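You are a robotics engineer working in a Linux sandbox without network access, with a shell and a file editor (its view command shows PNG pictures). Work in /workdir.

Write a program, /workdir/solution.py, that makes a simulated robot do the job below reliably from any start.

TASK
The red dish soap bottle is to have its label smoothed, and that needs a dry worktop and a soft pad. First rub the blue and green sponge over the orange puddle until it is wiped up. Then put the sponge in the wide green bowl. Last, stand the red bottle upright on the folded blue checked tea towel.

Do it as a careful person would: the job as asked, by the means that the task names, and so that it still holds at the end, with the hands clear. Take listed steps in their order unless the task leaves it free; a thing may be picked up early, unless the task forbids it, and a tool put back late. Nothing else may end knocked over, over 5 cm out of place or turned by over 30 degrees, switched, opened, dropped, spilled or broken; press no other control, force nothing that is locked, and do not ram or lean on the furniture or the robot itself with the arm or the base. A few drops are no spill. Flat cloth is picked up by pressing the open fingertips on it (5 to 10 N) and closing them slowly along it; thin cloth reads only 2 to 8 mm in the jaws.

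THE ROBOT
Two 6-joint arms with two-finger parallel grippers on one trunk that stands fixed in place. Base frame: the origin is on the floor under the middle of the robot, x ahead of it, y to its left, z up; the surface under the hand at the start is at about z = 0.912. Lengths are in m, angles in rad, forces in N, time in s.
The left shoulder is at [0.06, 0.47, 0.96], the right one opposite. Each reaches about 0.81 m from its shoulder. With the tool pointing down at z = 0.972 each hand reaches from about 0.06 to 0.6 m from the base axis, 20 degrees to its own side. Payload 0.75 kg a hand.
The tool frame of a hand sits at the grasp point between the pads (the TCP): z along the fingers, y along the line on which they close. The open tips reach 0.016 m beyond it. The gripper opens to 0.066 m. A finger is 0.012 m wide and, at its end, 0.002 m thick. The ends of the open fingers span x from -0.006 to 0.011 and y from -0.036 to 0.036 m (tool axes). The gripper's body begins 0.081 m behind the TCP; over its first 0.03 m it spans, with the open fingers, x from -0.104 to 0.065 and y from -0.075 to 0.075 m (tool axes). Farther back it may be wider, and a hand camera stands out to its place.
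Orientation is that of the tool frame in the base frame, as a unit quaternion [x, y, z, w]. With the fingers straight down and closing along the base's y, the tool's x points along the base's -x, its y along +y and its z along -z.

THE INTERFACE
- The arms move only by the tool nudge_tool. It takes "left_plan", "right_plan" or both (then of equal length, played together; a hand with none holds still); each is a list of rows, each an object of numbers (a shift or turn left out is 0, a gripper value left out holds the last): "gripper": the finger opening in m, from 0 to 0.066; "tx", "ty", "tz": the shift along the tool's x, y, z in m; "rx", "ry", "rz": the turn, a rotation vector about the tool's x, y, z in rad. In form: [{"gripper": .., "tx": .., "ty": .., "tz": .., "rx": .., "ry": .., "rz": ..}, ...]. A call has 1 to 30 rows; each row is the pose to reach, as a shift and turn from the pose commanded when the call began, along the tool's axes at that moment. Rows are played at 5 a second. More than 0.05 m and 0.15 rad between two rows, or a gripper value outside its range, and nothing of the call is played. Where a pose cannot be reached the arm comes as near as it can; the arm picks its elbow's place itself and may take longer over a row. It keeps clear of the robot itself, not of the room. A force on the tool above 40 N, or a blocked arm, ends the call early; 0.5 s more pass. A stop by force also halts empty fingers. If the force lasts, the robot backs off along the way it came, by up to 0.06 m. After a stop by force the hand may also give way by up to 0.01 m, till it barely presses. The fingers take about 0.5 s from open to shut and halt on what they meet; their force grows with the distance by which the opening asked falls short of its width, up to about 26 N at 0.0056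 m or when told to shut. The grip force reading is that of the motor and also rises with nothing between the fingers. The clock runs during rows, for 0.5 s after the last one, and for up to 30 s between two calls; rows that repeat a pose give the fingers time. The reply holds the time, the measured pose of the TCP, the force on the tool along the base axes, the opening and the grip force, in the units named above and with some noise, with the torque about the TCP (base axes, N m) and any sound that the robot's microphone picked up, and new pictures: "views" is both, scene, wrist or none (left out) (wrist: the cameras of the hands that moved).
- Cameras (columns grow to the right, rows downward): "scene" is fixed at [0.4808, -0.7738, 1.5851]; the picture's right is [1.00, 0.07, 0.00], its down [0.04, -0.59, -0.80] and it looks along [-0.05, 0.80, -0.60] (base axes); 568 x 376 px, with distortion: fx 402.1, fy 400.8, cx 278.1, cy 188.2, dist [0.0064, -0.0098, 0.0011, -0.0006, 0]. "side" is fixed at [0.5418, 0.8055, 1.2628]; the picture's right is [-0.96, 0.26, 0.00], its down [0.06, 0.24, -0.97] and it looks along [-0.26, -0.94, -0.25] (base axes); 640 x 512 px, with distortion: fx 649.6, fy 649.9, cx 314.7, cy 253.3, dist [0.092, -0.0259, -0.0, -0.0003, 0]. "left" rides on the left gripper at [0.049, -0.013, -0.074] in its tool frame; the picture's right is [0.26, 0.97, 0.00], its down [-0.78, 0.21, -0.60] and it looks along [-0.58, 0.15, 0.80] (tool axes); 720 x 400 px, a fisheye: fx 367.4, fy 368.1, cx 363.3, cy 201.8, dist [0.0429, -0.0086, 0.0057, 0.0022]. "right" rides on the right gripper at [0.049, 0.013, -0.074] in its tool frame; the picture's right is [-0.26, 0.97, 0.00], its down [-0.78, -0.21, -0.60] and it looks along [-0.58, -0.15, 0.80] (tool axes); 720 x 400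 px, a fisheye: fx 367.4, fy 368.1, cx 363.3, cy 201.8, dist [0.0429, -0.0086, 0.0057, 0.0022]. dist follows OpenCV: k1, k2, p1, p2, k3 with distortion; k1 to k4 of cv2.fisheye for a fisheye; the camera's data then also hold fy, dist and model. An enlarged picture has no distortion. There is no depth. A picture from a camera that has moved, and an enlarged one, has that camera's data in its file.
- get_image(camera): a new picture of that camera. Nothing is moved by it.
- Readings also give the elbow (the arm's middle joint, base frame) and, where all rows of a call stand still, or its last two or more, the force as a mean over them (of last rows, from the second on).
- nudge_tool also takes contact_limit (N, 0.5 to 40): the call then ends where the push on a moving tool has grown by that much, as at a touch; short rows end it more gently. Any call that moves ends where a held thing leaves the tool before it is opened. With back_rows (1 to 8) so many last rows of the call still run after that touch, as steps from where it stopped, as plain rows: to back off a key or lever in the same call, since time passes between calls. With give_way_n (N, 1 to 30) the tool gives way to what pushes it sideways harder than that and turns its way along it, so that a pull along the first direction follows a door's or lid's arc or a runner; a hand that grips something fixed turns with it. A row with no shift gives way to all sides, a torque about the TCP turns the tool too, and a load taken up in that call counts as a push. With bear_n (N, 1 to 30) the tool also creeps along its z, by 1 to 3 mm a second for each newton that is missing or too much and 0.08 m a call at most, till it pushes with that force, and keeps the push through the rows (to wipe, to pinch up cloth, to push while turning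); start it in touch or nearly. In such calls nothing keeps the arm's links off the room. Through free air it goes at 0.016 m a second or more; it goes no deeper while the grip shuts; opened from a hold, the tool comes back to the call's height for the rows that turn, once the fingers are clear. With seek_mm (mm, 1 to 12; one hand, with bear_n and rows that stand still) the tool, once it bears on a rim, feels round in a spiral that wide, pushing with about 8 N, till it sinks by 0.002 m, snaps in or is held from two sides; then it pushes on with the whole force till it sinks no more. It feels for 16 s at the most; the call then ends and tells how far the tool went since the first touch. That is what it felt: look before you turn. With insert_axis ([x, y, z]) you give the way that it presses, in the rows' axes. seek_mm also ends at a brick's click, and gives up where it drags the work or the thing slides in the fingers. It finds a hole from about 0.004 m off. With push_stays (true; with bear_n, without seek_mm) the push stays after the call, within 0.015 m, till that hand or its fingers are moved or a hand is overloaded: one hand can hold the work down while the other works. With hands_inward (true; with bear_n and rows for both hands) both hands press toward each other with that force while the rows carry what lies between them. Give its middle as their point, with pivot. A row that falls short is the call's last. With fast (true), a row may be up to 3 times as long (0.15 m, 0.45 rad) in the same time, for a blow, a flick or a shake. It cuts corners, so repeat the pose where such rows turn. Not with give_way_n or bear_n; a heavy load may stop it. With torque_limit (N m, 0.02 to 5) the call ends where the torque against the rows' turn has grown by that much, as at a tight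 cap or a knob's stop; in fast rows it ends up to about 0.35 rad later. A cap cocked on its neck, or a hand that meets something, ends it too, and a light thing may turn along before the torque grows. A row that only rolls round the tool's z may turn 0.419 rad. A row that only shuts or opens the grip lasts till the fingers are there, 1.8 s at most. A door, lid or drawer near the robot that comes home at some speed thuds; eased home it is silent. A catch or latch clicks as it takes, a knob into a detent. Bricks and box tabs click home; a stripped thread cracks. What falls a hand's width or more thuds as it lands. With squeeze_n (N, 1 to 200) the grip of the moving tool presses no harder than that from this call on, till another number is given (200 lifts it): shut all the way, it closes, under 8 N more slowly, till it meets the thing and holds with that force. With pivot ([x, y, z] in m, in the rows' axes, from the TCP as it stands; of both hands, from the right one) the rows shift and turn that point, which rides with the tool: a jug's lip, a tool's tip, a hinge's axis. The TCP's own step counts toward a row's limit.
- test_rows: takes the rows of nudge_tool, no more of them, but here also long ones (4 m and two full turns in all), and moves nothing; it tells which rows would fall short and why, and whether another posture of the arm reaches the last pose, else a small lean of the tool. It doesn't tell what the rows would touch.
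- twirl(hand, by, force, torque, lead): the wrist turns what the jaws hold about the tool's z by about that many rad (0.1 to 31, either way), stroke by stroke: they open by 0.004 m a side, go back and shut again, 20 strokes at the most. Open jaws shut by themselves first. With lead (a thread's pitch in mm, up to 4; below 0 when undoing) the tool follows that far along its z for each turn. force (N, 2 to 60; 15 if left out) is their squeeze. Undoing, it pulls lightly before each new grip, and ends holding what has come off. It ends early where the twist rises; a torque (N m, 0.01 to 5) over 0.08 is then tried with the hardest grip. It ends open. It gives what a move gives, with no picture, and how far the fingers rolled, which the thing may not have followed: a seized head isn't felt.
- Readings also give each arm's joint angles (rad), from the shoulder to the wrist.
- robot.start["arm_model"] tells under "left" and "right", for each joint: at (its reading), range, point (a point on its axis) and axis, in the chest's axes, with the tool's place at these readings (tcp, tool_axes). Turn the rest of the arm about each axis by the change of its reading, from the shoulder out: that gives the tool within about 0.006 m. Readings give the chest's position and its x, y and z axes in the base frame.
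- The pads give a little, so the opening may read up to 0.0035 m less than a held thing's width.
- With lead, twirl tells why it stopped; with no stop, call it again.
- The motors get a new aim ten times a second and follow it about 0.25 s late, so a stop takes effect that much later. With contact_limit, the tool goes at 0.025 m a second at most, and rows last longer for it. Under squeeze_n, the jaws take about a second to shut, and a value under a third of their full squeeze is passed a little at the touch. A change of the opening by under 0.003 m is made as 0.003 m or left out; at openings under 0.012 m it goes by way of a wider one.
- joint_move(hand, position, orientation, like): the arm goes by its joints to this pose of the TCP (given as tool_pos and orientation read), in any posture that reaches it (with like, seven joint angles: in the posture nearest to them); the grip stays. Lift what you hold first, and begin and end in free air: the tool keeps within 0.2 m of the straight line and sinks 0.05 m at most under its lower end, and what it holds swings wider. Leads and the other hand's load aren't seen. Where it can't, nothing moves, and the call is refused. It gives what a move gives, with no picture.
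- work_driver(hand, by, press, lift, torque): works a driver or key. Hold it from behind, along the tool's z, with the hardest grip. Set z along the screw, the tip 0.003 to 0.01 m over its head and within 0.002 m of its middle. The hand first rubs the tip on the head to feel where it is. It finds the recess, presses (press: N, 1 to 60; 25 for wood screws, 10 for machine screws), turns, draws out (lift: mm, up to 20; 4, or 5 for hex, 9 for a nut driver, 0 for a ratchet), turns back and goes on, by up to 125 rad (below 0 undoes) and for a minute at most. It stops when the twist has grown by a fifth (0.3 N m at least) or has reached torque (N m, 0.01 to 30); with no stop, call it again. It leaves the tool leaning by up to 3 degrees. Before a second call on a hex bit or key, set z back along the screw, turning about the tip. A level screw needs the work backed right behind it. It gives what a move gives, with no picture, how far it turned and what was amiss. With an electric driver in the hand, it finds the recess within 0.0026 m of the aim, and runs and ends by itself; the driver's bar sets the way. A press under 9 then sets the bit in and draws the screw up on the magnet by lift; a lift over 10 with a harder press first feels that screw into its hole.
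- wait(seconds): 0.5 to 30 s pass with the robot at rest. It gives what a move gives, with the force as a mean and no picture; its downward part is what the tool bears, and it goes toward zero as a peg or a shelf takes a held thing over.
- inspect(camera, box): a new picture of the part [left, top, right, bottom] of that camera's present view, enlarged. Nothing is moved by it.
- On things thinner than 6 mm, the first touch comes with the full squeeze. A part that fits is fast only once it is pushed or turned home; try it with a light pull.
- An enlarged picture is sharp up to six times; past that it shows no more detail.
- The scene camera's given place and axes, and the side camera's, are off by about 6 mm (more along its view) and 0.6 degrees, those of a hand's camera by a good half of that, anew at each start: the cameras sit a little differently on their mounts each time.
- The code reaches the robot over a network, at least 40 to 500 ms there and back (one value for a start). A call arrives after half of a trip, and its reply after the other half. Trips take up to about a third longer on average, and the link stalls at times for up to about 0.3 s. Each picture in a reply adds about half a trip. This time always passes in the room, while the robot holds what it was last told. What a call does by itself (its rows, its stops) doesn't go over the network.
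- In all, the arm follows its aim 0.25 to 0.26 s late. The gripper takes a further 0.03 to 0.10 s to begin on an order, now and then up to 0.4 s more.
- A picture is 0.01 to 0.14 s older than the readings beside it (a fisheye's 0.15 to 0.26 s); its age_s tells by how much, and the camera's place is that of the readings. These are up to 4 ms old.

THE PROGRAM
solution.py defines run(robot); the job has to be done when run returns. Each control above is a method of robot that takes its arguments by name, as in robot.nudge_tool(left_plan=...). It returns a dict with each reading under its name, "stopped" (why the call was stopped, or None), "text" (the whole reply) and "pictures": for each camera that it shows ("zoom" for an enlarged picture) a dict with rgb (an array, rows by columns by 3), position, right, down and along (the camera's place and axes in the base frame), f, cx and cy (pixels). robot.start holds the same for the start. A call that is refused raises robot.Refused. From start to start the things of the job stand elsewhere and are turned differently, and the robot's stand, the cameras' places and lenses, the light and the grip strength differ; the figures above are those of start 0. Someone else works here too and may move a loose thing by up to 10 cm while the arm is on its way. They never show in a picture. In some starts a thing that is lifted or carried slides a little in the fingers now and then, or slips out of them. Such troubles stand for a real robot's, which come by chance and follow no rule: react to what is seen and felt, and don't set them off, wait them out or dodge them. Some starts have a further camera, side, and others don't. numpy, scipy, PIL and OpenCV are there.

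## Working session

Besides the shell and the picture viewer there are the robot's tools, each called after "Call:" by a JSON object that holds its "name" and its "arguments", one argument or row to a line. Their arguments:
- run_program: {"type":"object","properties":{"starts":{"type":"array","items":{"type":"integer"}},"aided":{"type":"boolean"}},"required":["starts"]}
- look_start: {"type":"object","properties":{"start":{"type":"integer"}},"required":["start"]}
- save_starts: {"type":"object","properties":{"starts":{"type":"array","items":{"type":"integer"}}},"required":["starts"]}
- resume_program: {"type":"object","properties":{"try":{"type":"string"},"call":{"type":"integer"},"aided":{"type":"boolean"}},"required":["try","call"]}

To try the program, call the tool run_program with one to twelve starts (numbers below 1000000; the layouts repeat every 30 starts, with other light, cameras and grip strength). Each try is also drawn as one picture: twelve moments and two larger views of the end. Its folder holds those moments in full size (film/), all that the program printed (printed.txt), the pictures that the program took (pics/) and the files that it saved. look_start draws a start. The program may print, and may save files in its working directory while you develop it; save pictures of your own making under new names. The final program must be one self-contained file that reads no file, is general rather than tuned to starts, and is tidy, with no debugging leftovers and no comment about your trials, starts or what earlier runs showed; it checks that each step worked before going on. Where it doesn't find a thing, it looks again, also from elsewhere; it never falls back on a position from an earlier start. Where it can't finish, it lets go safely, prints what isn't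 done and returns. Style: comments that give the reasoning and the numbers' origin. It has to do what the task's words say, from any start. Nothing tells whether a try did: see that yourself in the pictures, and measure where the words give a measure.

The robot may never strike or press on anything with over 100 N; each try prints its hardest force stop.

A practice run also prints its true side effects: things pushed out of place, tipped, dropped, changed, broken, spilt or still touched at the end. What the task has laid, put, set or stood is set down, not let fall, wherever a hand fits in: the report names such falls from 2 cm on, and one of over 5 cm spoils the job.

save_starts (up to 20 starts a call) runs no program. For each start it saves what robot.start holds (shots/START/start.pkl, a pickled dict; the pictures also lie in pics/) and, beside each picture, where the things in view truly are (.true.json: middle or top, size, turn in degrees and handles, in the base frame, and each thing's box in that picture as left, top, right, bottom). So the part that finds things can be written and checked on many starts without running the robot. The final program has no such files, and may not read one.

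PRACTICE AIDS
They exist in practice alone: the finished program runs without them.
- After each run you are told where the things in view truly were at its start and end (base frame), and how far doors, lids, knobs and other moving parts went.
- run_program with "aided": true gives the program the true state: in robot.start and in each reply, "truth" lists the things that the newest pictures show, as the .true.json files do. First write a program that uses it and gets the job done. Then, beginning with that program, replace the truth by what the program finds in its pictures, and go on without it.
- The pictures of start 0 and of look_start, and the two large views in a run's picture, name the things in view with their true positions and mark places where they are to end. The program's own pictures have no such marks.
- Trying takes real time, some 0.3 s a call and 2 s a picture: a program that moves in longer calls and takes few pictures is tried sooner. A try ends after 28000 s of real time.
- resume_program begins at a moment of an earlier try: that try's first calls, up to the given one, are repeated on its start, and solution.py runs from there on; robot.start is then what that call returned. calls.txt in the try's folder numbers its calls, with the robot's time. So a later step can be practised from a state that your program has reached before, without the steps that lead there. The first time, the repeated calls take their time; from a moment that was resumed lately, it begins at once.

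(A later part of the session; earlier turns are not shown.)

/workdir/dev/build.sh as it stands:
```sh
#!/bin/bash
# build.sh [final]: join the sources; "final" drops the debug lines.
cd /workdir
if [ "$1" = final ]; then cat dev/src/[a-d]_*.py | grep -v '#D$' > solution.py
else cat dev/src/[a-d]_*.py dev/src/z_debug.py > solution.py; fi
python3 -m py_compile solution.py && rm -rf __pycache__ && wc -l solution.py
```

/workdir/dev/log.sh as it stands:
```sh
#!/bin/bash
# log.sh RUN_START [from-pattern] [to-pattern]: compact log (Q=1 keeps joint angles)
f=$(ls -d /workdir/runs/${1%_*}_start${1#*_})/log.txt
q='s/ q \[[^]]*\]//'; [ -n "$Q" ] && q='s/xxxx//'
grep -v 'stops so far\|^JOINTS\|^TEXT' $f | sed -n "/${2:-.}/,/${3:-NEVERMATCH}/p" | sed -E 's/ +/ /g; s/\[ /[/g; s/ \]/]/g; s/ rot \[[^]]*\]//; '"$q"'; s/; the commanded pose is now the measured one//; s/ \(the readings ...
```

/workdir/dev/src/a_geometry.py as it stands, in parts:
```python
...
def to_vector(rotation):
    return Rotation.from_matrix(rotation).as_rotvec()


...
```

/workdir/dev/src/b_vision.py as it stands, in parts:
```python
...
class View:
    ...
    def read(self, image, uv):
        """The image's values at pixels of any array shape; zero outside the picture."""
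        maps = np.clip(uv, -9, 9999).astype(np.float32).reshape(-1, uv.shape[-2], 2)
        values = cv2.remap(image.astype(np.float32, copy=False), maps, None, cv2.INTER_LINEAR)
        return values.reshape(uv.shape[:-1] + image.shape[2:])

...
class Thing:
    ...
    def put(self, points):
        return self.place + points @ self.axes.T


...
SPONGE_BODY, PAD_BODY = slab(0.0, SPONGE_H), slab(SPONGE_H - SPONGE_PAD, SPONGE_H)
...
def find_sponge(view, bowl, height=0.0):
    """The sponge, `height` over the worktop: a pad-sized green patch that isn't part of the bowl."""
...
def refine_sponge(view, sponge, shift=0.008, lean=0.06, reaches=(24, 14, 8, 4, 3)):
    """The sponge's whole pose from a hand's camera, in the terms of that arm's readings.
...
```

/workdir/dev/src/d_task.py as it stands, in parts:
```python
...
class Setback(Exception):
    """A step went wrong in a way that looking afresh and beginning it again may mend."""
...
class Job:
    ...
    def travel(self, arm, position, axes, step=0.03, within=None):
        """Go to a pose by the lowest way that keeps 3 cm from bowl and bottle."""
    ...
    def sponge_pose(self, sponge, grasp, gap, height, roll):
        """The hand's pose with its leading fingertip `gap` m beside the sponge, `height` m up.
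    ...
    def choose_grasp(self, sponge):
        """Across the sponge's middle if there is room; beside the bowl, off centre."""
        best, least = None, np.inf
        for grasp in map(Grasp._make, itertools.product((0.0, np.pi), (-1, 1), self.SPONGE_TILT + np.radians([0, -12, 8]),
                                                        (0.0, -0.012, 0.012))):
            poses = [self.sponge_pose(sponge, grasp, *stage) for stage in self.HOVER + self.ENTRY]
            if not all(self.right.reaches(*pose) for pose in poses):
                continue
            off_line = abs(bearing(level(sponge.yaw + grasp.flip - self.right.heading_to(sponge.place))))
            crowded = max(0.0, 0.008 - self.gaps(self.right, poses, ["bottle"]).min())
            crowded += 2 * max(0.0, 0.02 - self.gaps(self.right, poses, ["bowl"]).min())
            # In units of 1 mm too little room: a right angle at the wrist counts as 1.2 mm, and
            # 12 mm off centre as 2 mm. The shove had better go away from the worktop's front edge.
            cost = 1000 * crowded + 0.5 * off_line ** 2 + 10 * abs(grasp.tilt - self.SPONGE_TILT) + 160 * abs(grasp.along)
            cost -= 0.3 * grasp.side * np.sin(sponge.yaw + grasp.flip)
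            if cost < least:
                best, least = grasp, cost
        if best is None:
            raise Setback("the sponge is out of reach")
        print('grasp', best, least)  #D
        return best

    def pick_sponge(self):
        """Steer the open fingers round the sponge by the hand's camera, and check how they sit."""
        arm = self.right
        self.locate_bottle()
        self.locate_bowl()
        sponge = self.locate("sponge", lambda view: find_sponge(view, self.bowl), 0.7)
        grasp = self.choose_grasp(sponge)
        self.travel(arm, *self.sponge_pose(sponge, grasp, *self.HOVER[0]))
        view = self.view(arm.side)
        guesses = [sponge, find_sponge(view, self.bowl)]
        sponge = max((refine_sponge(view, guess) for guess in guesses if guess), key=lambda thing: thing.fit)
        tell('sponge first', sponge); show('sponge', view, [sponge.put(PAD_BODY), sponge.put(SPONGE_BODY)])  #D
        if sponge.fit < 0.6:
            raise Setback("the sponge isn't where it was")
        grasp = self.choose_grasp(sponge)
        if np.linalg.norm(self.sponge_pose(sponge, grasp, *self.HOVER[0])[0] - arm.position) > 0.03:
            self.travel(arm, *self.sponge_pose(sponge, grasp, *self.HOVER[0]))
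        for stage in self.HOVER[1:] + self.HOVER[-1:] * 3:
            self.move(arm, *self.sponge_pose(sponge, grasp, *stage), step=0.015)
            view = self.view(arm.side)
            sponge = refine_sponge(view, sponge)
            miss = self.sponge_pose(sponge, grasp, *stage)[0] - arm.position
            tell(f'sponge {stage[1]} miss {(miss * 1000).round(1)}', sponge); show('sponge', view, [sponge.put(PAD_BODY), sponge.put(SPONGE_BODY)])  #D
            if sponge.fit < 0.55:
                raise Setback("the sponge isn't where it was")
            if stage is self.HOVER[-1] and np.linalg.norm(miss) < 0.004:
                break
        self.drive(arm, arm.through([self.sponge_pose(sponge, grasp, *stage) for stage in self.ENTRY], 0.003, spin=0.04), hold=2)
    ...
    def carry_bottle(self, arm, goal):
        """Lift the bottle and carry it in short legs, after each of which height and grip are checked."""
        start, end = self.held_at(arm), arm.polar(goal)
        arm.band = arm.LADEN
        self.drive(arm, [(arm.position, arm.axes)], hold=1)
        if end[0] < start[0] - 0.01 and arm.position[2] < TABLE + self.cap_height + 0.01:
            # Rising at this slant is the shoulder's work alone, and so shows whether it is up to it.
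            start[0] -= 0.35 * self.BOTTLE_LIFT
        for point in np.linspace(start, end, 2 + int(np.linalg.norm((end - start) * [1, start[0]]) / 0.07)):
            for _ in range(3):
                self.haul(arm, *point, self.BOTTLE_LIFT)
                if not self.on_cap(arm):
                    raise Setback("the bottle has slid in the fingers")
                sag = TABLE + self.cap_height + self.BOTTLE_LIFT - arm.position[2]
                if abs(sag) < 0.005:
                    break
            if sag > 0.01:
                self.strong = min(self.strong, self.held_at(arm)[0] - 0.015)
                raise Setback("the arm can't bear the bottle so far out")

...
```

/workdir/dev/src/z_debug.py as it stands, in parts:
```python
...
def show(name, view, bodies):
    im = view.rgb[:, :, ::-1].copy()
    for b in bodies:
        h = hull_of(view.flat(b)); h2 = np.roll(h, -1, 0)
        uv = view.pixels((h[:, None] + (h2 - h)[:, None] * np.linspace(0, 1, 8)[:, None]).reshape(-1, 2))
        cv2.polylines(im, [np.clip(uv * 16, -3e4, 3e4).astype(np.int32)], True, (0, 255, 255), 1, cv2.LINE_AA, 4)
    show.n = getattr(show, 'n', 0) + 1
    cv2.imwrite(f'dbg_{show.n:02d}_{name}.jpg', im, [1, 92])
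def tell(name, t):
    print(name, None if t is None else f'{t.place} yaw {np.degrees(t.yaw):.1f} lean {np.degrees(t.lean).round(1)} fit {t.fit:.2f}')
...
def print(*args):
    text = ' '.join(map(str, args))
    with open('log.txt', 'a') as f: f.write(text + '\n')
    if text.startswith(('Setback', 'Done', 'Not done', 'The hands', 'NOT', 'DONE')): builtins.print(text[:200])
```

```bash
cd /workdir && dev/log.sh 023_46 "wiping up" "lanes" | cut -c1-200 | head -60; echo; dev/log.sh 023_101 "standing the" | cut -c1-200 | grep -v '^cap \[\|back 0' | head -40
```

```text
===== wiping up the puddle
bottle by scene [0.5247 -0.0411 0.912] yaw 84.9 fit 0.88
bowl by scene [0.5994 -0.2145 0.912] fit 0.92
sponge by scene [0.3218 -0.2065 0.912] yaw 135.0 fit 1.00
grasp Grasp(flip=0.0, side=1, tilt=np.float64(0.4886921905584123), along=0.0) 1.0173108411538876
 [20.2 r] p [0.3713 -0.2712 1.0568] err [-0.1 -1.7 1.5] F [-13.4, -2.1, -6.3] w 0.066 g 0.1 
sponge first [0.3197 -0.2088 0.9062] yaw 136.1 lean [-5.1 1.3] fit 1.00
grasp Grasp(flip=3.141592653589793, side=-1, tilt=np.float64(0.4886921905584123), along=0.0) 1.000299177753887
 [27.5 r] p [0.258 -0.1461 1.0472] err [-0.9 1.7 1.1] F [-2.0, -13.7, -5.3] w 0.066 g 0.1 
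 [28.5 r] p [0.2595 -0.1492 1.0439] err [0.6 -1.4 -2.2] F [1.3, 11.9, 2.9] w 0.066 g 0.0 
 [30.6 r] p [0.2861 -0.1811 0.9947] err [-1.7 -0.1 -3.5] F [3.6, 15.7, 0.5] w 0.066 g 0.0 
sponge 0.07 miss [-0.7 -2.9 12.2] [0.3279 -0.2099 0.9188] yaw 135.4 lean [-3.8 -5.5] fit 0.26
Setback: the sponge isn't where it was.
 [33.0 l] p [0.2212 0.2181 1.1649] err [-1.3 0.3 2.9] F [0.8, 0.5, -6.3] w 0.066 g 0.0 
 [37.3 r] p [0.2531 -0.2428 1.1659] err [0.8 -3.1 3.9] F [-6.9, -6.3, -11.5] w 0.066 g 0.1 
bottle by scene [0.5247 -0.0412 0.912] yaw 83.8 fit 0.87
bowl by scene [0.5996 -0.2143 0.912] fit 0.93
sponge by scene [0.3217 -0.2065 0.912] yaw 135.3 fit 0.99
grasp Grasp(flip=3.141592653589793, side=-1, tilt=np.float64(0.4886921905584123), along=0.0) 1.0208614205028699
 [42.9 r] p [0.2549 -0.1561 1.0547] err [-3.6 1.1 -0.6] F [-2.2, -8.8, -3.7] w 0.066 g 0.0 
sponge first [0.3357 -0.1947 0.928] yaw 135.0 lean [-0.6 -3.1] fit 1.00
grasp Grasp(flip=3.141592653589793, side=-1, tilt=np.float64(0.4886921905584123), along=0.0) 1.0197603322903812
 [45.3 r] p [0.298 -0.1773 1.0181] err [1. -3.7 -1.] F [0.1, 1.3, 6.4] w 0.066 g 0.0 
sponge 0.07 miss [-1.6 6.2 -1.6] [0.3346 -0.1925 0.9252] yaw 135.2 lean [-0.8 -2.8] fit 1.00
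 [47.4 r] p [0.3143 -0.1867 0.9864] err [0.3 1. -2.2] F [-0.1, 3.3, 6.3] w 0.066 g 0.2 
sponge 0.041 miss [-1.2 0.5 -0.1] [0.3334 -0.1912 0.9229] yaw 135.6 lean [-1.1 -2.5] fit 1.00
 [53.2 r] p [0.3403 -0.1802 0.9533] err [-1.1 0.7 1.8] F [0.5, 1.5, 6.0] w 0.066 g 0.2 
sponge in [0.0012 0.0002 0.0056] [0.3431 -0.1824 0.9209] yaw 131.4 lean [-2.4 -2.9] fit 1.00
 [55.5 r] p [0.3405 -0.1803 0.9529] err [0.2 -0.1 -0.4] F [-4.4, -5.6, 3.0] w 0.0398 g 5.4 
 [57.2 r] p [0.342 -0.1787 0.9658] err [1.5 1.6 -5.1] F [1.3, 3.1, -8.1] w 0.0394 g 4.5 
 [58.5 r] p [0.3404 -0.1802 0.9708] err [-0.1 0.1 -0.1] F [0.8, 1.4, -7.8] w 0.0394 g 5.1 
bottle by scene [0.5248 -0.0413 0.912] yaw 84.3 fit 0.88
bowl by scene [0.5995 -0.2152 0.912] fit 0.86
lanes 50.138064075545984 0.0012119663699243293 91 0.050881819012506754

===== standing the bottle on the towel
bottle by scene [0.6024 -0.0887 0.912] yaw 80.6 fit 0.58
towel by scene [0.518 0.192 0.912] yaw 88.0 fit 0.88
bowl by scene [0.6497 -0.2617 0.912] fit 0.98
plan right [0.6024 -0.0887] -> [0.502 0.1] 2.56 r 0.663 -> 0.721
 [108.7 r] p [0.4796 -0.1755 1.1117] err [-2.5 -2.3 -2.8] F [0.1, -0.3, 5.8] w 0.0659 g 0.1 
 [111.1 r] p [0.5085 -0.1534 1.1079] err [1.3 0.1 -1.5] F [2.6, 2.1, 7.5] w 0.0659 g 0.0 {'swing': 1}
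 [112.7 r] p [0.5405 -0.1299 1.1011] err [0.7 0.5 -8.3] F [-12.6, -9.8, -1.7] w 0.0659 g 0.1 
 [114.8 r] p [0.5809 -0.1007 1.1096] err [-0.5 1.4 -1.2] F [-13.9, -10.8, -2.1] w 0.0659 g 0.0 
 [116.6 r] p [0.6125 -0.0793 1.112] err [-0. 0.3 0.4] F [-17.2, -12.0, -2.1] w 0.0659 g 0.0 
 [118.9 r] p [0.6128 -0.0789 1.1115] err [0.3 0.4 -0.5] F [-13.8, -7.5, 1.4] w 0.0267 g 20.6 
gripped [0.6184 -0.0962 0.912] yaw 126.7 fit 0.38
cap error [0.0142 0.0029]
plan right [0.6024 -0.0887] -> [0.502 0.1] 2.56 r 0.663 -> 0.721
 [120.6 r] p [0.613 -0.0789 1.1115] err [0.2 0. 0.] F [-1.4, 0.0, -7.3] w 0.0267 g 20.9 
 [122.6 r] p [0.6146 -0.0788 1.1281] err [1.8 0.1 -11.4] F [1.6, 0.2, -15.8] w 0.0267 g 20.8 
 [124.0 r] p [0.6129 -0.0793 1.14] err [0.1 -0.4 0.5] F [1.7, 1.4, -16.3] w 0.0267 g 21.2 
 [126.2 r] p [0.5829 -0.0125 1.1481] err [-3. 0.7 8.6] F [-20.7, -18.7, -9.4] w 0.0267 g 21.0 
 [127.6 r] p [0.5866 -0.0132 1.1386] err [0.7 -0. -0.9] F [2.4, 3.1, 3.0] w 0.0267 g 20.0 
 [129.8 r] p [0.5512 0.0508 1.1398] err [-0.1 -0.1 0.3] F [-19.5, -22.1, -11.0] w 0.0267 g 21.3 
 [132.0 r] p [0.5095 0.1134 1.1382] err [0.5 0.9 -1.3] F [-19.6, -26.6, -10.6] w 0.0256 g 21.1 
towel by scene [0.518 0.188 0.912] yaw 88.0 fit 0.62
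 [133.9 r] p [0.5085 0.114 1.1234] err [-1. 0.6 -1.1] F [3.9, 4.2, 2.9] w 0.0256 g 20.7 
 [136.5 r] p [0.5074 0.1122 1.1199] err [-1.1 -1.8 -3.5] F [11.8, 13.7, 4.7] w 0.0256 g 20.9 {'bear_n': 5}
 [139.1 r] p [0.5071 0.1117 1.1199] err [-0.3 -0.5 0.] F [8.1, 10.8, 5.5] w 0.0256 g 21.2 {'bear_n': 5}
 [141.8 r] p [0.5071 0.1117 1.1201] err [0. 0. 0.2] F [2.5, 2.3, 1.5] w 0.0657 g 0.0 
 [144.6 r] p [0.4481 0.0343 1.1103] err [1.9 1.9 -19.8] F [13.7, 15.9, -1.5] w 0.0657 g 0.1 
 [146.8 r] p [0.4491 0.0337 1.1294] err [1. -0.6 -10.9] F [-15.2, -19.8, -11.3] w 0.0657 g 0.0 {'swing': 1}
 [150.2 r] p [0.2817 -0.2635 1.1561] err [3.2 1. -5.9] F [9.5, 10.6, 8.4] w 0.0657 g 0.1 
bottle by scene [0.495 0.1122 0.912] yaw 10.3 fit 0.76
towel by scene [0.518 0.188 0.912] yaw 88.0 fit 0.64
bowl by scene [0.6495 -0.2615 0.912] fit 1.00
plan left [0.495 0.1122] -> [0.518 0.188] 1.08 r 0.563 -> 0.538
 [154.2 l] p [0.3816 0.2069 1.1136] err [0.1 1.3 -0.9] F [0.7, 0.3, 7.0] w 0.0659 g 0.1 
 [156.7 l] p [0.4032 0.1992 1.1115] err [-1.3 -2. -1.7] F [0.1, -0.1, 6.6] w 0.0659 g 0.1 {'swing': 1}
 [158.3 l] p [0.4389 0.179 1.1054] err [2.8 2.4 -7.8] F [-8.7, 7.7, -0.7] w 0.0659 g 0.0 
 [160.4 l] p [0.4808 0.1485 1.1153] err [-0.2 -1.2 0.3] F [-11.6, 6.4, -1.7] w 0.0659 g 0.0 
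 [162.2 l] p [0.5117 0.1248 1.1145] err [-0. -0.2 -1.4] F [-9.3, 6.1, 1.2] w 0.0659 g 0.0 
 [164.3 l] p [0.5127 0.1252 1.1148] err [1. 0.4 0.3] F [-10.4, 6.4, 0.2] w 0.0269 g 21.2 
gripped [0.4965 0.1093 0.912] yaw 13.3 fit 0.69
```

```bash
cd /workdir && for r in 023_132 022_18 022_21 022_5; do echo == $r; dev/log.sh $r "standing the" | cut -c1-200 | grep -B7 -A8 '^Setback' | grep -v '^cap \[\|back 0'; done
```

```text
== 023_132
 [101.2 l] p [0.5648 0.0457 1.1123] err [0. -0.9 -0.6] F [-11.6, 8.5, 0.9] w 0.0265 g 32.7 
gripped [0.5565 0.0293 0.912] yaw -16.2 fit 0.85
cap error [-0.0045 0.027]
plan left [0.5565 0.0293] -> [0.474 0.232] 1.56 r 0.664 -> 0.478
 [102.8 l] p [0.5653 0.0462 1.1124] err [0.5 0.5 0.1] F [-1.8, -0.3, -9.8] w 0.0265 g 33.1 
 [105.1 l] p [0.5543 0.0553 1.15] err [-3. 3.3 9.7] F [0.5, -0.2, 0.6] w 0.0 g 26.3 stopped in row 7: the held thing left the tool 
Setback: the bottle slipped out of the fingers.
 [107.3 l] p [0.5542 0.0554 1.1505] err [-0.1 0.1 0.5] F [3.5, -1.7, 2.5] w 0.066 g 0.1 
 [110.0 l] p [0.4787 0.1194 1.1563] err [1.1 -0.3 -4.2] F [14.3, -9.9, -0.1] w 0.066 g 0.1 
 [112.2 l] p [0.4792 0.1198 1.176] err [0.5 0.4 -10.3] F [-11.9, 11.0, -11.5] w 0.066 g 0.1 {'swing': 1}
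 [115.5 l] p [0.2254 0.2167 1.1594] err [1.8 -1.8 -2.6] F [7.9, -10.6, 7.8] w 0.066 g 0.0 
bottle by scene [0.5527 0.0355 0.912] yaw -20.4 fit 0.86
towel by scene [0.474 0.232 0.912] yaw 84.0 fit 0.55
towel by side [0.47 0.232 0.912] yaw 84.0 fit 0.77
bowl by scene [0.6029 -0.2072 0.912] fit 1.00
== 022_18
 [128.4 l] p [0.5945 0.0341 1.1105] err [0.4 0.5 1.8] F [-9.0, 5.4, -1.0] w 0.0267 g 33.0 
gripped None
cap error [0.0213 -0.0027]
plan left [0.5791 0.049] -> [0.51 0.296] 1.66 r 0.668 -> 0.482
 [130.2 l] p [0.5946 0.0341 1.1102] err [0.1 0. -0.3] F [2.8, -1.3, -3.7] w 0.0267 g 32.8 
 [132.5 l] p [0.5833 0.0432 1.1554] err [-3.6 2.9 16.9] F [3.2, -1.9, 0.3] w 0.0 g 25.8 stopped in row 6: the held thing left the tool 
Setback: the bottle slipped out of the fingers.
 [134.7 l] p [0.5834 0.0433 1.1553] err [0.1 0.1 -0.1] F [1.2, -0.6, 2.3] w 0.0659 g 0.0 
 [137.6 l] p [0.5076 0.1058 1.1581] err [1.7 -0.7 -7.2] F [14.8, -11.4, 1.5] w 0.0659 g 0.0 
 [139.9 l] p [0.5081 0.1056 1.1776] err [0.5 -0.2 -10.5] F [-15.4, 12.6, -12.8] w 0.0659 g 0.1 {'swing': 1}
 [143.5 l] p [0.2552 0.2383 1.1576] err [3.4 -1. -4.4] F [10.0, -9.7, 8.9] w 0.0659 g 0.1 
bottle by scene [0.5771 0.0517 0.912] yaw 41.3 fit 0.71
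towel by scene [0.51 0.296 0.912] yaw 88.0 fit 0.84
bowl by scene [0.6399 -0.1394 0.912] fit 0.98
plan left [0.5771 0.0517] -> [0.51 0.296] 1.61 r 0.665 -> 0.482
== 022_21
 [183.9 l] p [0.557 0.0732 1.1211] err [-0.3 -0.9 0.7] F [-1.5, 2.4, 0.5] w 0.0267 g 33.4 
gripped [0.5613 0.0626 0.912] yaw -21.5 fit 0.72
cap error [-0.01 0.0087]
plan left [0.5613 0.0626] -> [0.522 0.296] 1.32 r 0.646 -> 0.494
 [185.7 l] p [0.557 0.0732 1.1211] err [0. 0. 0.] F [6.2, -4.8, -0.2] w 0.0267 g 32.9 
 [188.1 l] p [0.5467 0.0812 1.1648] err [-2.6 1.9 15.7] F [-1.3, 0.6, 0.0] w 0.0 g 26.2 stopped in row 7: the held thing left the tool 
Setback: the bottle slipped out of the fingers.
 [190.1 l] p [0.5468 0.0812 1.1648] err [0.1 0. 0.] F [-1.5, 0.9, -0.7] w 0.066 g 0.1 
 [192.9 l] p [0.4689 0.1431 1.1702] err [0.2 -0.5 -4.6] F [12.6, -9.1, 0.9] w 0.066 g 0.0 
 [195.2 l] p [0.4694 0.1434 1.1919] err [0.5 0.3 -8.3] F [-11.5, 10.0, -10.1] w 0.066 g 0.0 {'swing': 1}
 [198.3 l] p [0.253 0.2368 1.1569] err [3.6 -0.5 -5.1] F [8.3, -10.1, 9.1] w 0.066 g 0.1 
bottle by scene [0.5628 0.0708 0.912] yaw -31.5 fit 0.81
towel by scene [0.522 0.296 0.912] yaw 84.0 fit 0.76
bowl by scene [0.6518 -0.1647 0.912] fit 1.00
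plan left [0.5628 0.0708] -> [0.522 0.296] 1.26 r 0.642 -> 0.494
== 022_5
 [111.3 l] p [0.4859 0.0963 1.1129] err [0.3 -0.7 -1.2] F [-10.0, 9.0, -0.5] w 0.0267 g 33.2 
gripped [0.4717 0.0952 0.912] yaw 58.0 fit 0.57
cap error [0.0098 0.0184]
plan left [0.4717 0.0952] -> [0.422 0.304] 1.21 r 0.557 -> 0.398
 [113.2 l] p [0.486 0.0962 1.1129] err [0.1 -0.1 0.] F [3.6, -5.4, -5.1] w 0.0267 g 32.6 
 [115.2 l] p [0.4791 0.1038 1.1369] err [0.6 1. -4.] F [4.0, -1.8, -15.8] w 0.0267 g 33.3 
 [117.2 l] p [0.4725 0.1602 1.1531] err [-3.3 1.8 12.2] F [-0.2, 0.0, -2.8] w 0.0 g 26.1 stopped in row 5: the held thing left the tool 
Setback: the bottle slipped out of the fingers.
 [119.3 l] p [0.4725 0.1602 1.1529] err [0. 0. -0.2] F [0.0, 1.2, -2.4] w 0.066 g 0.0 
 [122.1 l] p [0.3933 0.2213 1.1598] err [0.8 1. -3.1] F [11.6, -6.7, -2.3] w 0.066 g 0.0 
 [124.3 l] p [0.3914 0.2211 1.183] err [-1.9 -0.2 -6.8] F [-7.0, 6.5, -8.6] w 0.066 g 0.0 {'swing': 1}
 [127.3 l] p [0.2193 0.2121 1.1622] err [2.3 -2.2 0.2] F [-4.6, 9.3, -10.9] w 0.066 g 0.2 
bottle by side [0.4614 0.0991 0.912] yaw 106.1 fit 0.87
towel by side [0.422 0.308 0.912] yaw 88.0 fit 0.64
bowl by side [0.5541 -0.1532 0.912] fit 0.95
plan left [0.4614 0.0991] -> [0.422 0.308] 1.21 r 0.547 -> 0.397
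```

```bash
cd /workdir && dev/log.sh 023_101 "standing the" | cut -c1-200 | grep -v '^cap \[\|back 0' | sed -n 40,90p; for r in runs/022_* runs/023_*; do echo -n "$r: "; echo -n "fixed-side: $(ls $r/pics | grep -c side) "; echo "lanes $(grep -c '^lanes' $r/log.txt) grips $(grep -c '^gripped' $r/log.txt) caperr $(grep '^cap error' $r/log.txt | cut -c10- | tr '\n' ' ')"; done
```

```text
gripped [0.4965 0.1093 0.912] yaw 13.3 fit 0.69
cap error [0.0028 0.0397]
plan left [0.4965 0.1093] -> [0.518 0.188] 1.08 r 0.566 -> 0.538
 [166.0 l] p [0.5126 0.1249 1.1149] err [-0.1 -0.3 0.1] F [5.5, -6.3, -6.6] w 0.0269 g 20.3 
 [168.0 l] p [0.5045 0.1329 1.1453] err [-0.4 1.8 2.5] F [5.7, -3.1, -13.5] w 0.0147 g 20.8 
Setback: the bottle has slid in the fingers.
 [170.6 l] p [0.5001 0.1364 1.1449] err [-4.4 3.5 -0.4] F [2.4, -2.1, 4.3] w 0.0147 g 21.0 {'bear_n': 5}
 [172.6 l] p [0.5 0.1364 1.1445] err [-0.1 0. -0.4] F [0.7, 0.1, 1.6] w 0.0657 g 0.0 
 [175.4 l] p [0.4214 0.1965 1.1407] err [1.1 -0.3 -13.8] F [11.2, -7.2, -2.6] w 0.0657 g 0.0 
 [177.6 l] p [0.4203 0.197 1.1641] err [-1.1 0.5 -6.6] F [-8.3, 7.6, -8.6] w 0.0657 g 0.1 {'swing': 1}
 [180.6 l] p [0.2296 0.2195 1.1619] err [2.5 -1.3 -0.1] F [-4.5, 8.6, -11.3] w 0.0657 g 0.1 
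bottle by scene [0.4962 0.1129 0.912] yaw 10.3 fit 0.71
towel by scene [0.518 0.188 0.912] yaw 88.0 fit 0.63
bowl by scene [0.6494 -0.2615 0.912] fit 1.00
plan left [0.4962 0.1129] -> [0.518 0.188] 1.08 r 0.564 -> 0.538
 [184.6 l] p [0.3807 0.2049 1.104] err [-1.7 -1.1 -10.5] F [-0.7, -0.8, 6.8] w 0.0657 g 0.1 
 [187.1 l] p [0.4044 0.1995 1.112] err [-1.7 -2. -1.3] F [-0.8, 0.0, 8.2] w 0.0657 g 0.1 {'swing': 1}
 [188.7 l] p [0.4395 0.1775 1.1074] err [1.8 0.5 -5.9] F [-9.4, 6.4, 0.6] w 0.0657 g 0.0 
 [190.7 l] p [0.4829 0.1503 1.1153] err [0.8 -0. 0.4] F [-11.9, 7.0, -1.5] w 0.0657 g 0.1 
 [192.6 l] p [0.5133 0.1272 1.1157] err [0.3 1.5 -0.1] F [-9.9, 9.0, -0.9] w 0.0657 g 0.0 
 [194.8 l] p [0.5129 0.1251 1.1156] err [-0.4 -2.1 -0.1] F [-10.1, 5.9, 0.8] w 0.0269 g 20.9 
gripped [0.4977 0.1094 0.912] yaw 8.9 fit 0.70
cap error [0.0022 0.0383]
plan left [0.4977 0.1094] -> [0.518 0.188] 1.08 r 0.567 -> 0.538
 [196.6 l] p [0.513 0.1253 1.1157] err [0.1 0.2 0.1] F [6.1, -4.6, -6.1] w 0.0269 g 20.6 
 [198.6 l] p [0.5048 0.1317 1.1423] err [-0.3 0.7 -1.3] F [3.7, -2.2, -15.9] w 0.0269 g 20.7 
 [200.2 l] p [0.5188 0.1682 1.1433] err [-0.4 0.5 -0.3] F [15.1, -9.7, -5.6] w 0.0262 g 19.2 
 [201.8 l] p [0.5302 0.2049 1.1418] err [-0.2 0.2 -1.8] F [15.5, -10.7, -6.1] w 0.0262 g 19.7 
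towel by scene [0.518 0.188 0.912] yaw 88.0 fit 0.63
 [203.7 l] p [0.53 0.2053 1.1304] err [-0.2 0.4 1.8] F [1.7, 1.3, 2.8] w 0.0262 g 19.3 
 [206.3 l] p [0.5283 0.206 1.1192] err [-1.7 0.7 -11.2] F [0.1, 0.7, 4.1] w 0.0262 g 19.9 {'bear_n': 5}
 [208.1 l] p [0.5268 0.2042 1.1201] err [-1.5 -1.8 0.9] F [-1.0, -0.5, 2.9] w 0.0659 g 0.0 
 [210.9 l] p [0.4428 0.2539 1.1198] err [2.9 0.2 -10.3] F [12.7, -7.1, -2.6] w 0.0659 g 0.0 
 [213.1 l] p [0.445 0.2522 1.1335] err [2.2 -1.7 -16.3] F [-0.9, 0.0, -7.9] w 0.0659 g 0.0 {'swing': 1}
 [215.9 l] p [0.2267 0.2207 1.1617] err [-0.4 -0.1 -0.3] F [-4.6, 8.4, -11.3] w 0.0659 g 0.0 
bottle by scene [0.5184 0.1914 0.912] yaw 30.1 fit 0.73
towel by scene [0.518 0.188 0.912] yaw 88.0 fit 0.60
Done: the puddle is wiped up, the sponge is in the bowl, and the bottle stands on the towel.
runs/022_start1: fixed-side: 14 lanes 1 grips 1 caperr  [ 0.0115 -0.0487] 
runs/022_start13: fixed-side: 10 lanes 1 grips 2 caperr  [ 0.0149 -0.0017]  [-0.0027  0.0046] 
runs/022_start14: fixed-side: 6 lanes 1 grips 2 caperr  [ 0.0106 -0.0107]  [ 0.0022 -0.0063] 
runs/022_start18: fixed-side: 10 lanes 1 grips 2 caperr  [ 0.0213 -0.0027]  [ 0.0211 -0.0036] 
runs/022_start2: fixed-side: 6 lanes 1 grips 1 caperr  [-0.007   0.0547] 
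runs/022_start21: fixed-side: 8 lanes 1 grips 4 caperr  [-0.008   0.0123]  [0.019  0.0375]  [-0.01    0.0087]  [-0.0091  0.0075] 
runs/022_start29: fixed-side: 10 lanes 1 grips 2 caperr  [-0.0004  0.0016]  [0.0026 0.0019] 
runs/022_start4: fixed-side: 6 lanes 1 grips 2 caperr  [ 0.0115 -0.0179]  [0.0115 0.0138] 
runs/022_start5: fixed-side: 54 lanes 1 grips 2 caperr  [0.0098 0.0184]  [0.0133 0.0038] 
runs/022_start7: fixed-side: 10 lanes 1 grips 2 caperr  [-0.0031 -0.0002]  [0.0109 0.0051] 
runs/022_start8: fixed-side: 8 lanes 1 grips 2 caperr  [ 0.0004 -0.012 ]  [ 0.006  -0.0385] 
runs/022_start9: fixed-side: 16 lanes 1 grips 1 caperr  [ 0.0079 -0.0464] 
runs/023_start101: fixed-side: 12 lanes 1 grips 3 caperr  [0.0142 0.0029]  [0.0028 0.0397]  [0.0022 0.0383] 
runs/023_start132: fixed-side: 8 lanes 1 grips 2 caperr  [-0.0045  0.027 ]  [-0.0045  0.0275] 
runs/023_start163: fixed-side: 46 lanes 1 grips 1 caperr  [0.0177 0.005 ] 
runs/023_start194: fixed-side: 6 lanes 1 grips 2 caperr  [ 0.0045 -0.0123]  [ 0.0021 -0.0134] 
runs/023_start45: fixed-side: 6 lanes 1 grips 2 caperr  [-0.0005  0.0152]  [ 0.0005 -0.0198] 
runs/023_start46: fixed-side: 10 lanes 1 grips 2 caperr  [0.0185 0.0391]  [ 0.0028 -0.0624] 
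runs/023_start49: fixed-side: 12 lanes 1 grips 1 caperr  [ 0.0092 -0.0124] 
runs/023_start50: fixed-side: 10 lanes 1 grips 2 caperr  [-0.0112  0.0319]  [-0.0008 -0.0032] 
runs/023_start55: fixed-side: 8 lanes 1 grips 2 caperr  [0.0061 0.0058]  [ 0.0026 -0.0056] 
runs/023_start56: fixed-side: 12 lanes 1 grips 1 caperr  [-0.0022 -0.0061] 
runs/023_start57: fixed-side: 10 lanes 1 grips 1 caperr  [ 0.0005 -0.0484] 
runs/023_start58: fixed-side: 6 lanes 1 grips 1 caperr  [-0.0053 -0.0054] 
```

```bash
cd /workdir && ls runs/023_start46; head -c 600 runs/023_start46/printed.txt; echo; cat > dev/moved.py <<'EOF'
import sys,re,glob,numpy as np
for d in sorted(sum((glob.glob(f'/workdir/runs/{p}_start*') for p in sys.argv[1:]),[])):
    try: L=open(d+'/log.txt').read().split('\n')
    except FileNotFoundError: continue
    out=[]
    for name in ('bottle','sponge','bowl','towel'):
        P=[]
        for l in L:
            if name=='bottle' and l.startswith('gripped'): break
            if name=='sponge' and l.startswith('lanes'): break
            m=re.match(name+r' (?:by \w+|first) \[\s*(\S+)\s+(\S+).*fit (\S+)',l)
            if m and float(m[3])>0.5: P.append([float(m[1]),float(m[2])])
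        P=np.array(P)
        if len(P): out.append(f'{name} {1000*np.linalg.norm(P-P[0],axis=1).max():.0f}')
    print(d.split('/')[-1],*out)
EOF
python3 dev/moved.py 019 020 021 022 023
```

```text
calls.txt
dbg_01_puddle.jpg
dbg_02_sponge.jpg
dbg_03_sponge.jpg
dbg_04_sponge.jpg
dbg_05_sponge.jpg
dbg_06_sponge.jpg
dbg_07_sponge.jpg
dbg_08_dirt.jpg
dbg_09_dirt.jpg
dbg_10_dirt.jpg
dbg_11_inbowl.jpg
dbg_12_bottle.jpg
dbg_13_bottle.jpg
dbg_14_bottle.jpg
dbg_15_bottle.jpg
dbg_16_bottle.jpg
dbg_17_bottle.jpg
dbg_18_bottle.jpg
dbg_19_bottle.jpg
dbg_20_bottle.jpg
dbg_21_bottle.jpg
dbg_22_bottle.jpg
dbg_23_bottle.jpg
film
film.png
log.txt
pics
printed.txt
solution.py
Setback: the sponge isn't where it was.
Done: the puddle is wiped up, the sponge is in the bowl, and the bottle stands on the towel.

019_start29
020_start8
021_start21
022_start1 bottle 24 sponge 6 bowl 25 towel 17
022_start13 bottle 15 sponge 3 bowl 14 towel 16
022_start14 bottle 10 sponge 5 bowl 10 towel 4
022_start18 bottle 20 sponge 4 bowl 22 towel 0
022_start2 bottle 34 sponge 7 bowl 33 towel 8
022_start21 bottle 24 sponge 7 bowl 24 towel 9
022_start29 bottle 28 sponge 12 bowl 31 towel 8
022_start4 bottle 15 sponge 10 bowl 16 towel 6
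022_start5 bottle 12 sponge 5 bowl 17 towel 8
022_start7 bottle 5 sponge 7 bowl 6 towel 8
022_start8 bottle 17 sponge 7 bowl 17 towel 20
022_start9 bottle 7 sponge 10 bowl 6 towel 0
023_start101 bottle 37 sponge 9 bowl 30 towel 4
023_start132 bottle 6 sponge 8 bowl 6 towel 4
023_start163 bottle 10 sponge 1 bowl 11 towel 0
023_start194 bottle 9 sponge 6 bowl 10 towel 4
023_start45 bottle 5 sponge 8 bowl 6 towel 4
023_start46 bottle 4 sponge 18 bowl 4 towel 0
023_start49 bottle 8 sponge 2 bowl 8 towel 4
023_start50 bottle 31 sponge 1 bowl 32 towel 8
023_start55 bottle 21 sponge 11 bowl 21 towel 9
023_start56 bottle 22 sponge 5 bowl 22 towel 13
023_start57 bottle 6 sponge 11 bowl 6 towel 9
023_start58 bottle 15 sponge 4 bowl 15 towel 0
```

```bash
cd /workdir && for s in 45 46 49 50 55 56 57 58 101 132 163 194; do echo -n "$s: "; grep -m1 '^sponge first' runs/023_start$s/log.txt | cut -c14-38 | tr '\n' ' '; grep -m2 '^bottle by' runs/023_start$s/log.txt | tail -1| cut -c10-45; done; head -30 runs/023_start46/calls.txt
```

```text
45: [ 0.3425 -0.2728  0.9204]  scene [ 0.5937 -0.0002  0.912 ] yaw
46: [ 0.3197 -0.2088  0.9062]  scene [ 0.5247 -0.0411  0.912 ] yaw
49: [ 0.347  -0.2002  0.9166]  scene [0.4941 0.0831 0.912 ] yaw 99
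50: [ 0.3716 -0.2871  0.9202]  scene [ 0.5647 -0.0136  0.912 ] yaw
55: [ 0.314  -0.242   0.9219]  scene [ 0.5809 -0.0343  0.912 ] yaw
56: [ 0.3441 -0.3171  0.9188]  scene [0.4745 0.0072 0.912 ] yaw 10
57: [ 0.3523 -0.3194  0.9125]  scene [0.5199 0.0038 0.912 ] yaw 6.
58: [ 0.3699 -0.2732  0.913 ]  scene [ 0.488  -0.0325  0.912 ] yaw
101: [ 0.3478 -0.3277  0.9141]  side [ 0.6021 -0.0453  0.912 ] yaw 
132: [ 0.341  -0.1756  0.9249]  scene [0.5566 0.0291 0.912 ] yaw 26
163: [ 0.3171 -0.2078  0.9169]  scene [ 0.5865 -0.0169  0.912 ] yaw
194: [ 0.4042 -0.3374  0.9137]  scene [ 0.5319 -0.0297  0.912 ] yaw
1 3.8 s nudge_tool
2 6.7 s nudge_tool
3 6.9 s get_image
4 7.4 s get_image
5 7.8 s get_image
6 8.2 s get_image
7 8.5 s get_image
8 11.2 s nudge_tool
9 11.4 s get_image
10 14.4 s nudge_tool
11 14.8 s get_image
12 15.2 s get_image
13 15.6 s get_image
14 20.2 s nudge_tool
15 20.4 s get_image
16 27.5 s nudge_tool
17 28.5 s nudge_tool
18 30.6 s nudge_tool
19 30.9 s get_image
20 31.4 s get_image
21 33.0 s nudge_tool
22 37.3 s nudge_tool
23 37.5 s get_image
24 37.9 s get_image
25 38.3 s get_image
26 42.9 s nudge_tool
27 43.1 s get_image
28 45.3 s nudge_tool
29 45.5 s get_image
30 47.4 s nudge_tool
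```

```bash
cd /workdir && python3 - <<'EOF'
import re
p='dev/src/d_task.py'; s=open(p).read()
old=s[s.index("        grasp = self.choose_grasp(sponge)\n        self.travel(arm, *self.sponge_pose"):s.index("        for stage in self.HOVER[1:] + self.HOVER[-1:] * 3:")]
new='''        grasp = self.choose_grasp(sponge)
        for _ in range(3):
            self.travel(arm, *self.sponge_pose(sponge, grasp, *self.HOVER[0]))
            view = self.view(arm.side)
            guesses = [sponge, find_sponge(view, self.bowl)]
            sponge = max((refine_sponge(view, guess) for guess in guesses if guess), key=lambda thing: thing.fit)
            tell('sponge first', sponge); show('sponge', view, [sponge.put(PAD_BODY), sponge.put(SPONGE_BODY)])  #D
            if sponge.fit < 0.6:
                raise Setback("the sponge isn't where it was")
            # In another posture the hand errs otherwise, so a longer way calls for a new search.
            grasp = self.choose_grasp(sponge)
            if np.linalg.norm(self.sponge_pose(sponge, grasp, *self.HOVER[0])[0] - arm.position) < 0.03:
                break
'''
s=s.replace(old,new)
old='''            cost -= 0.3 * grasp.side * np.sin(sponge.yaw + grasp.flip)
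'''
new='''            cost -= 0.3 * grasp.side * np.sin(sponge.yaw + grasp.flip)
            # Of two equals, the hand keeps to the one that it is turned to.
            cost += 0.2 * np.linalg.norm(to_vector(self.right.axes.T @ poses[0][1]))
'''
assert old in s; s=s.replace(old,new)
old='''        """Lift the bottle and carry it in short legs, after each of which height and grip are checked."""
'''
new='''        """Lift the bottle and carry it in short legs, after each of which height and grip are checked.

        If it slips, it lands with its nozzle still between the fingers, and no call stops for that.
        Dragged on by its nozzle, it topples after 5 cm (13 degrees): a leg is half of that at most.
        """
'''
assert old in s; s=s.replace(old,new)
old="* [1, start[0]]) / 0.07)):"
assert old in s; s=s.replace(old,"* [1, max(start[0], end[0])]) / 0.025)):")
open(p,'w').write(s)
EOF
dev/build.sh
```

```text
1490 solution.py
```

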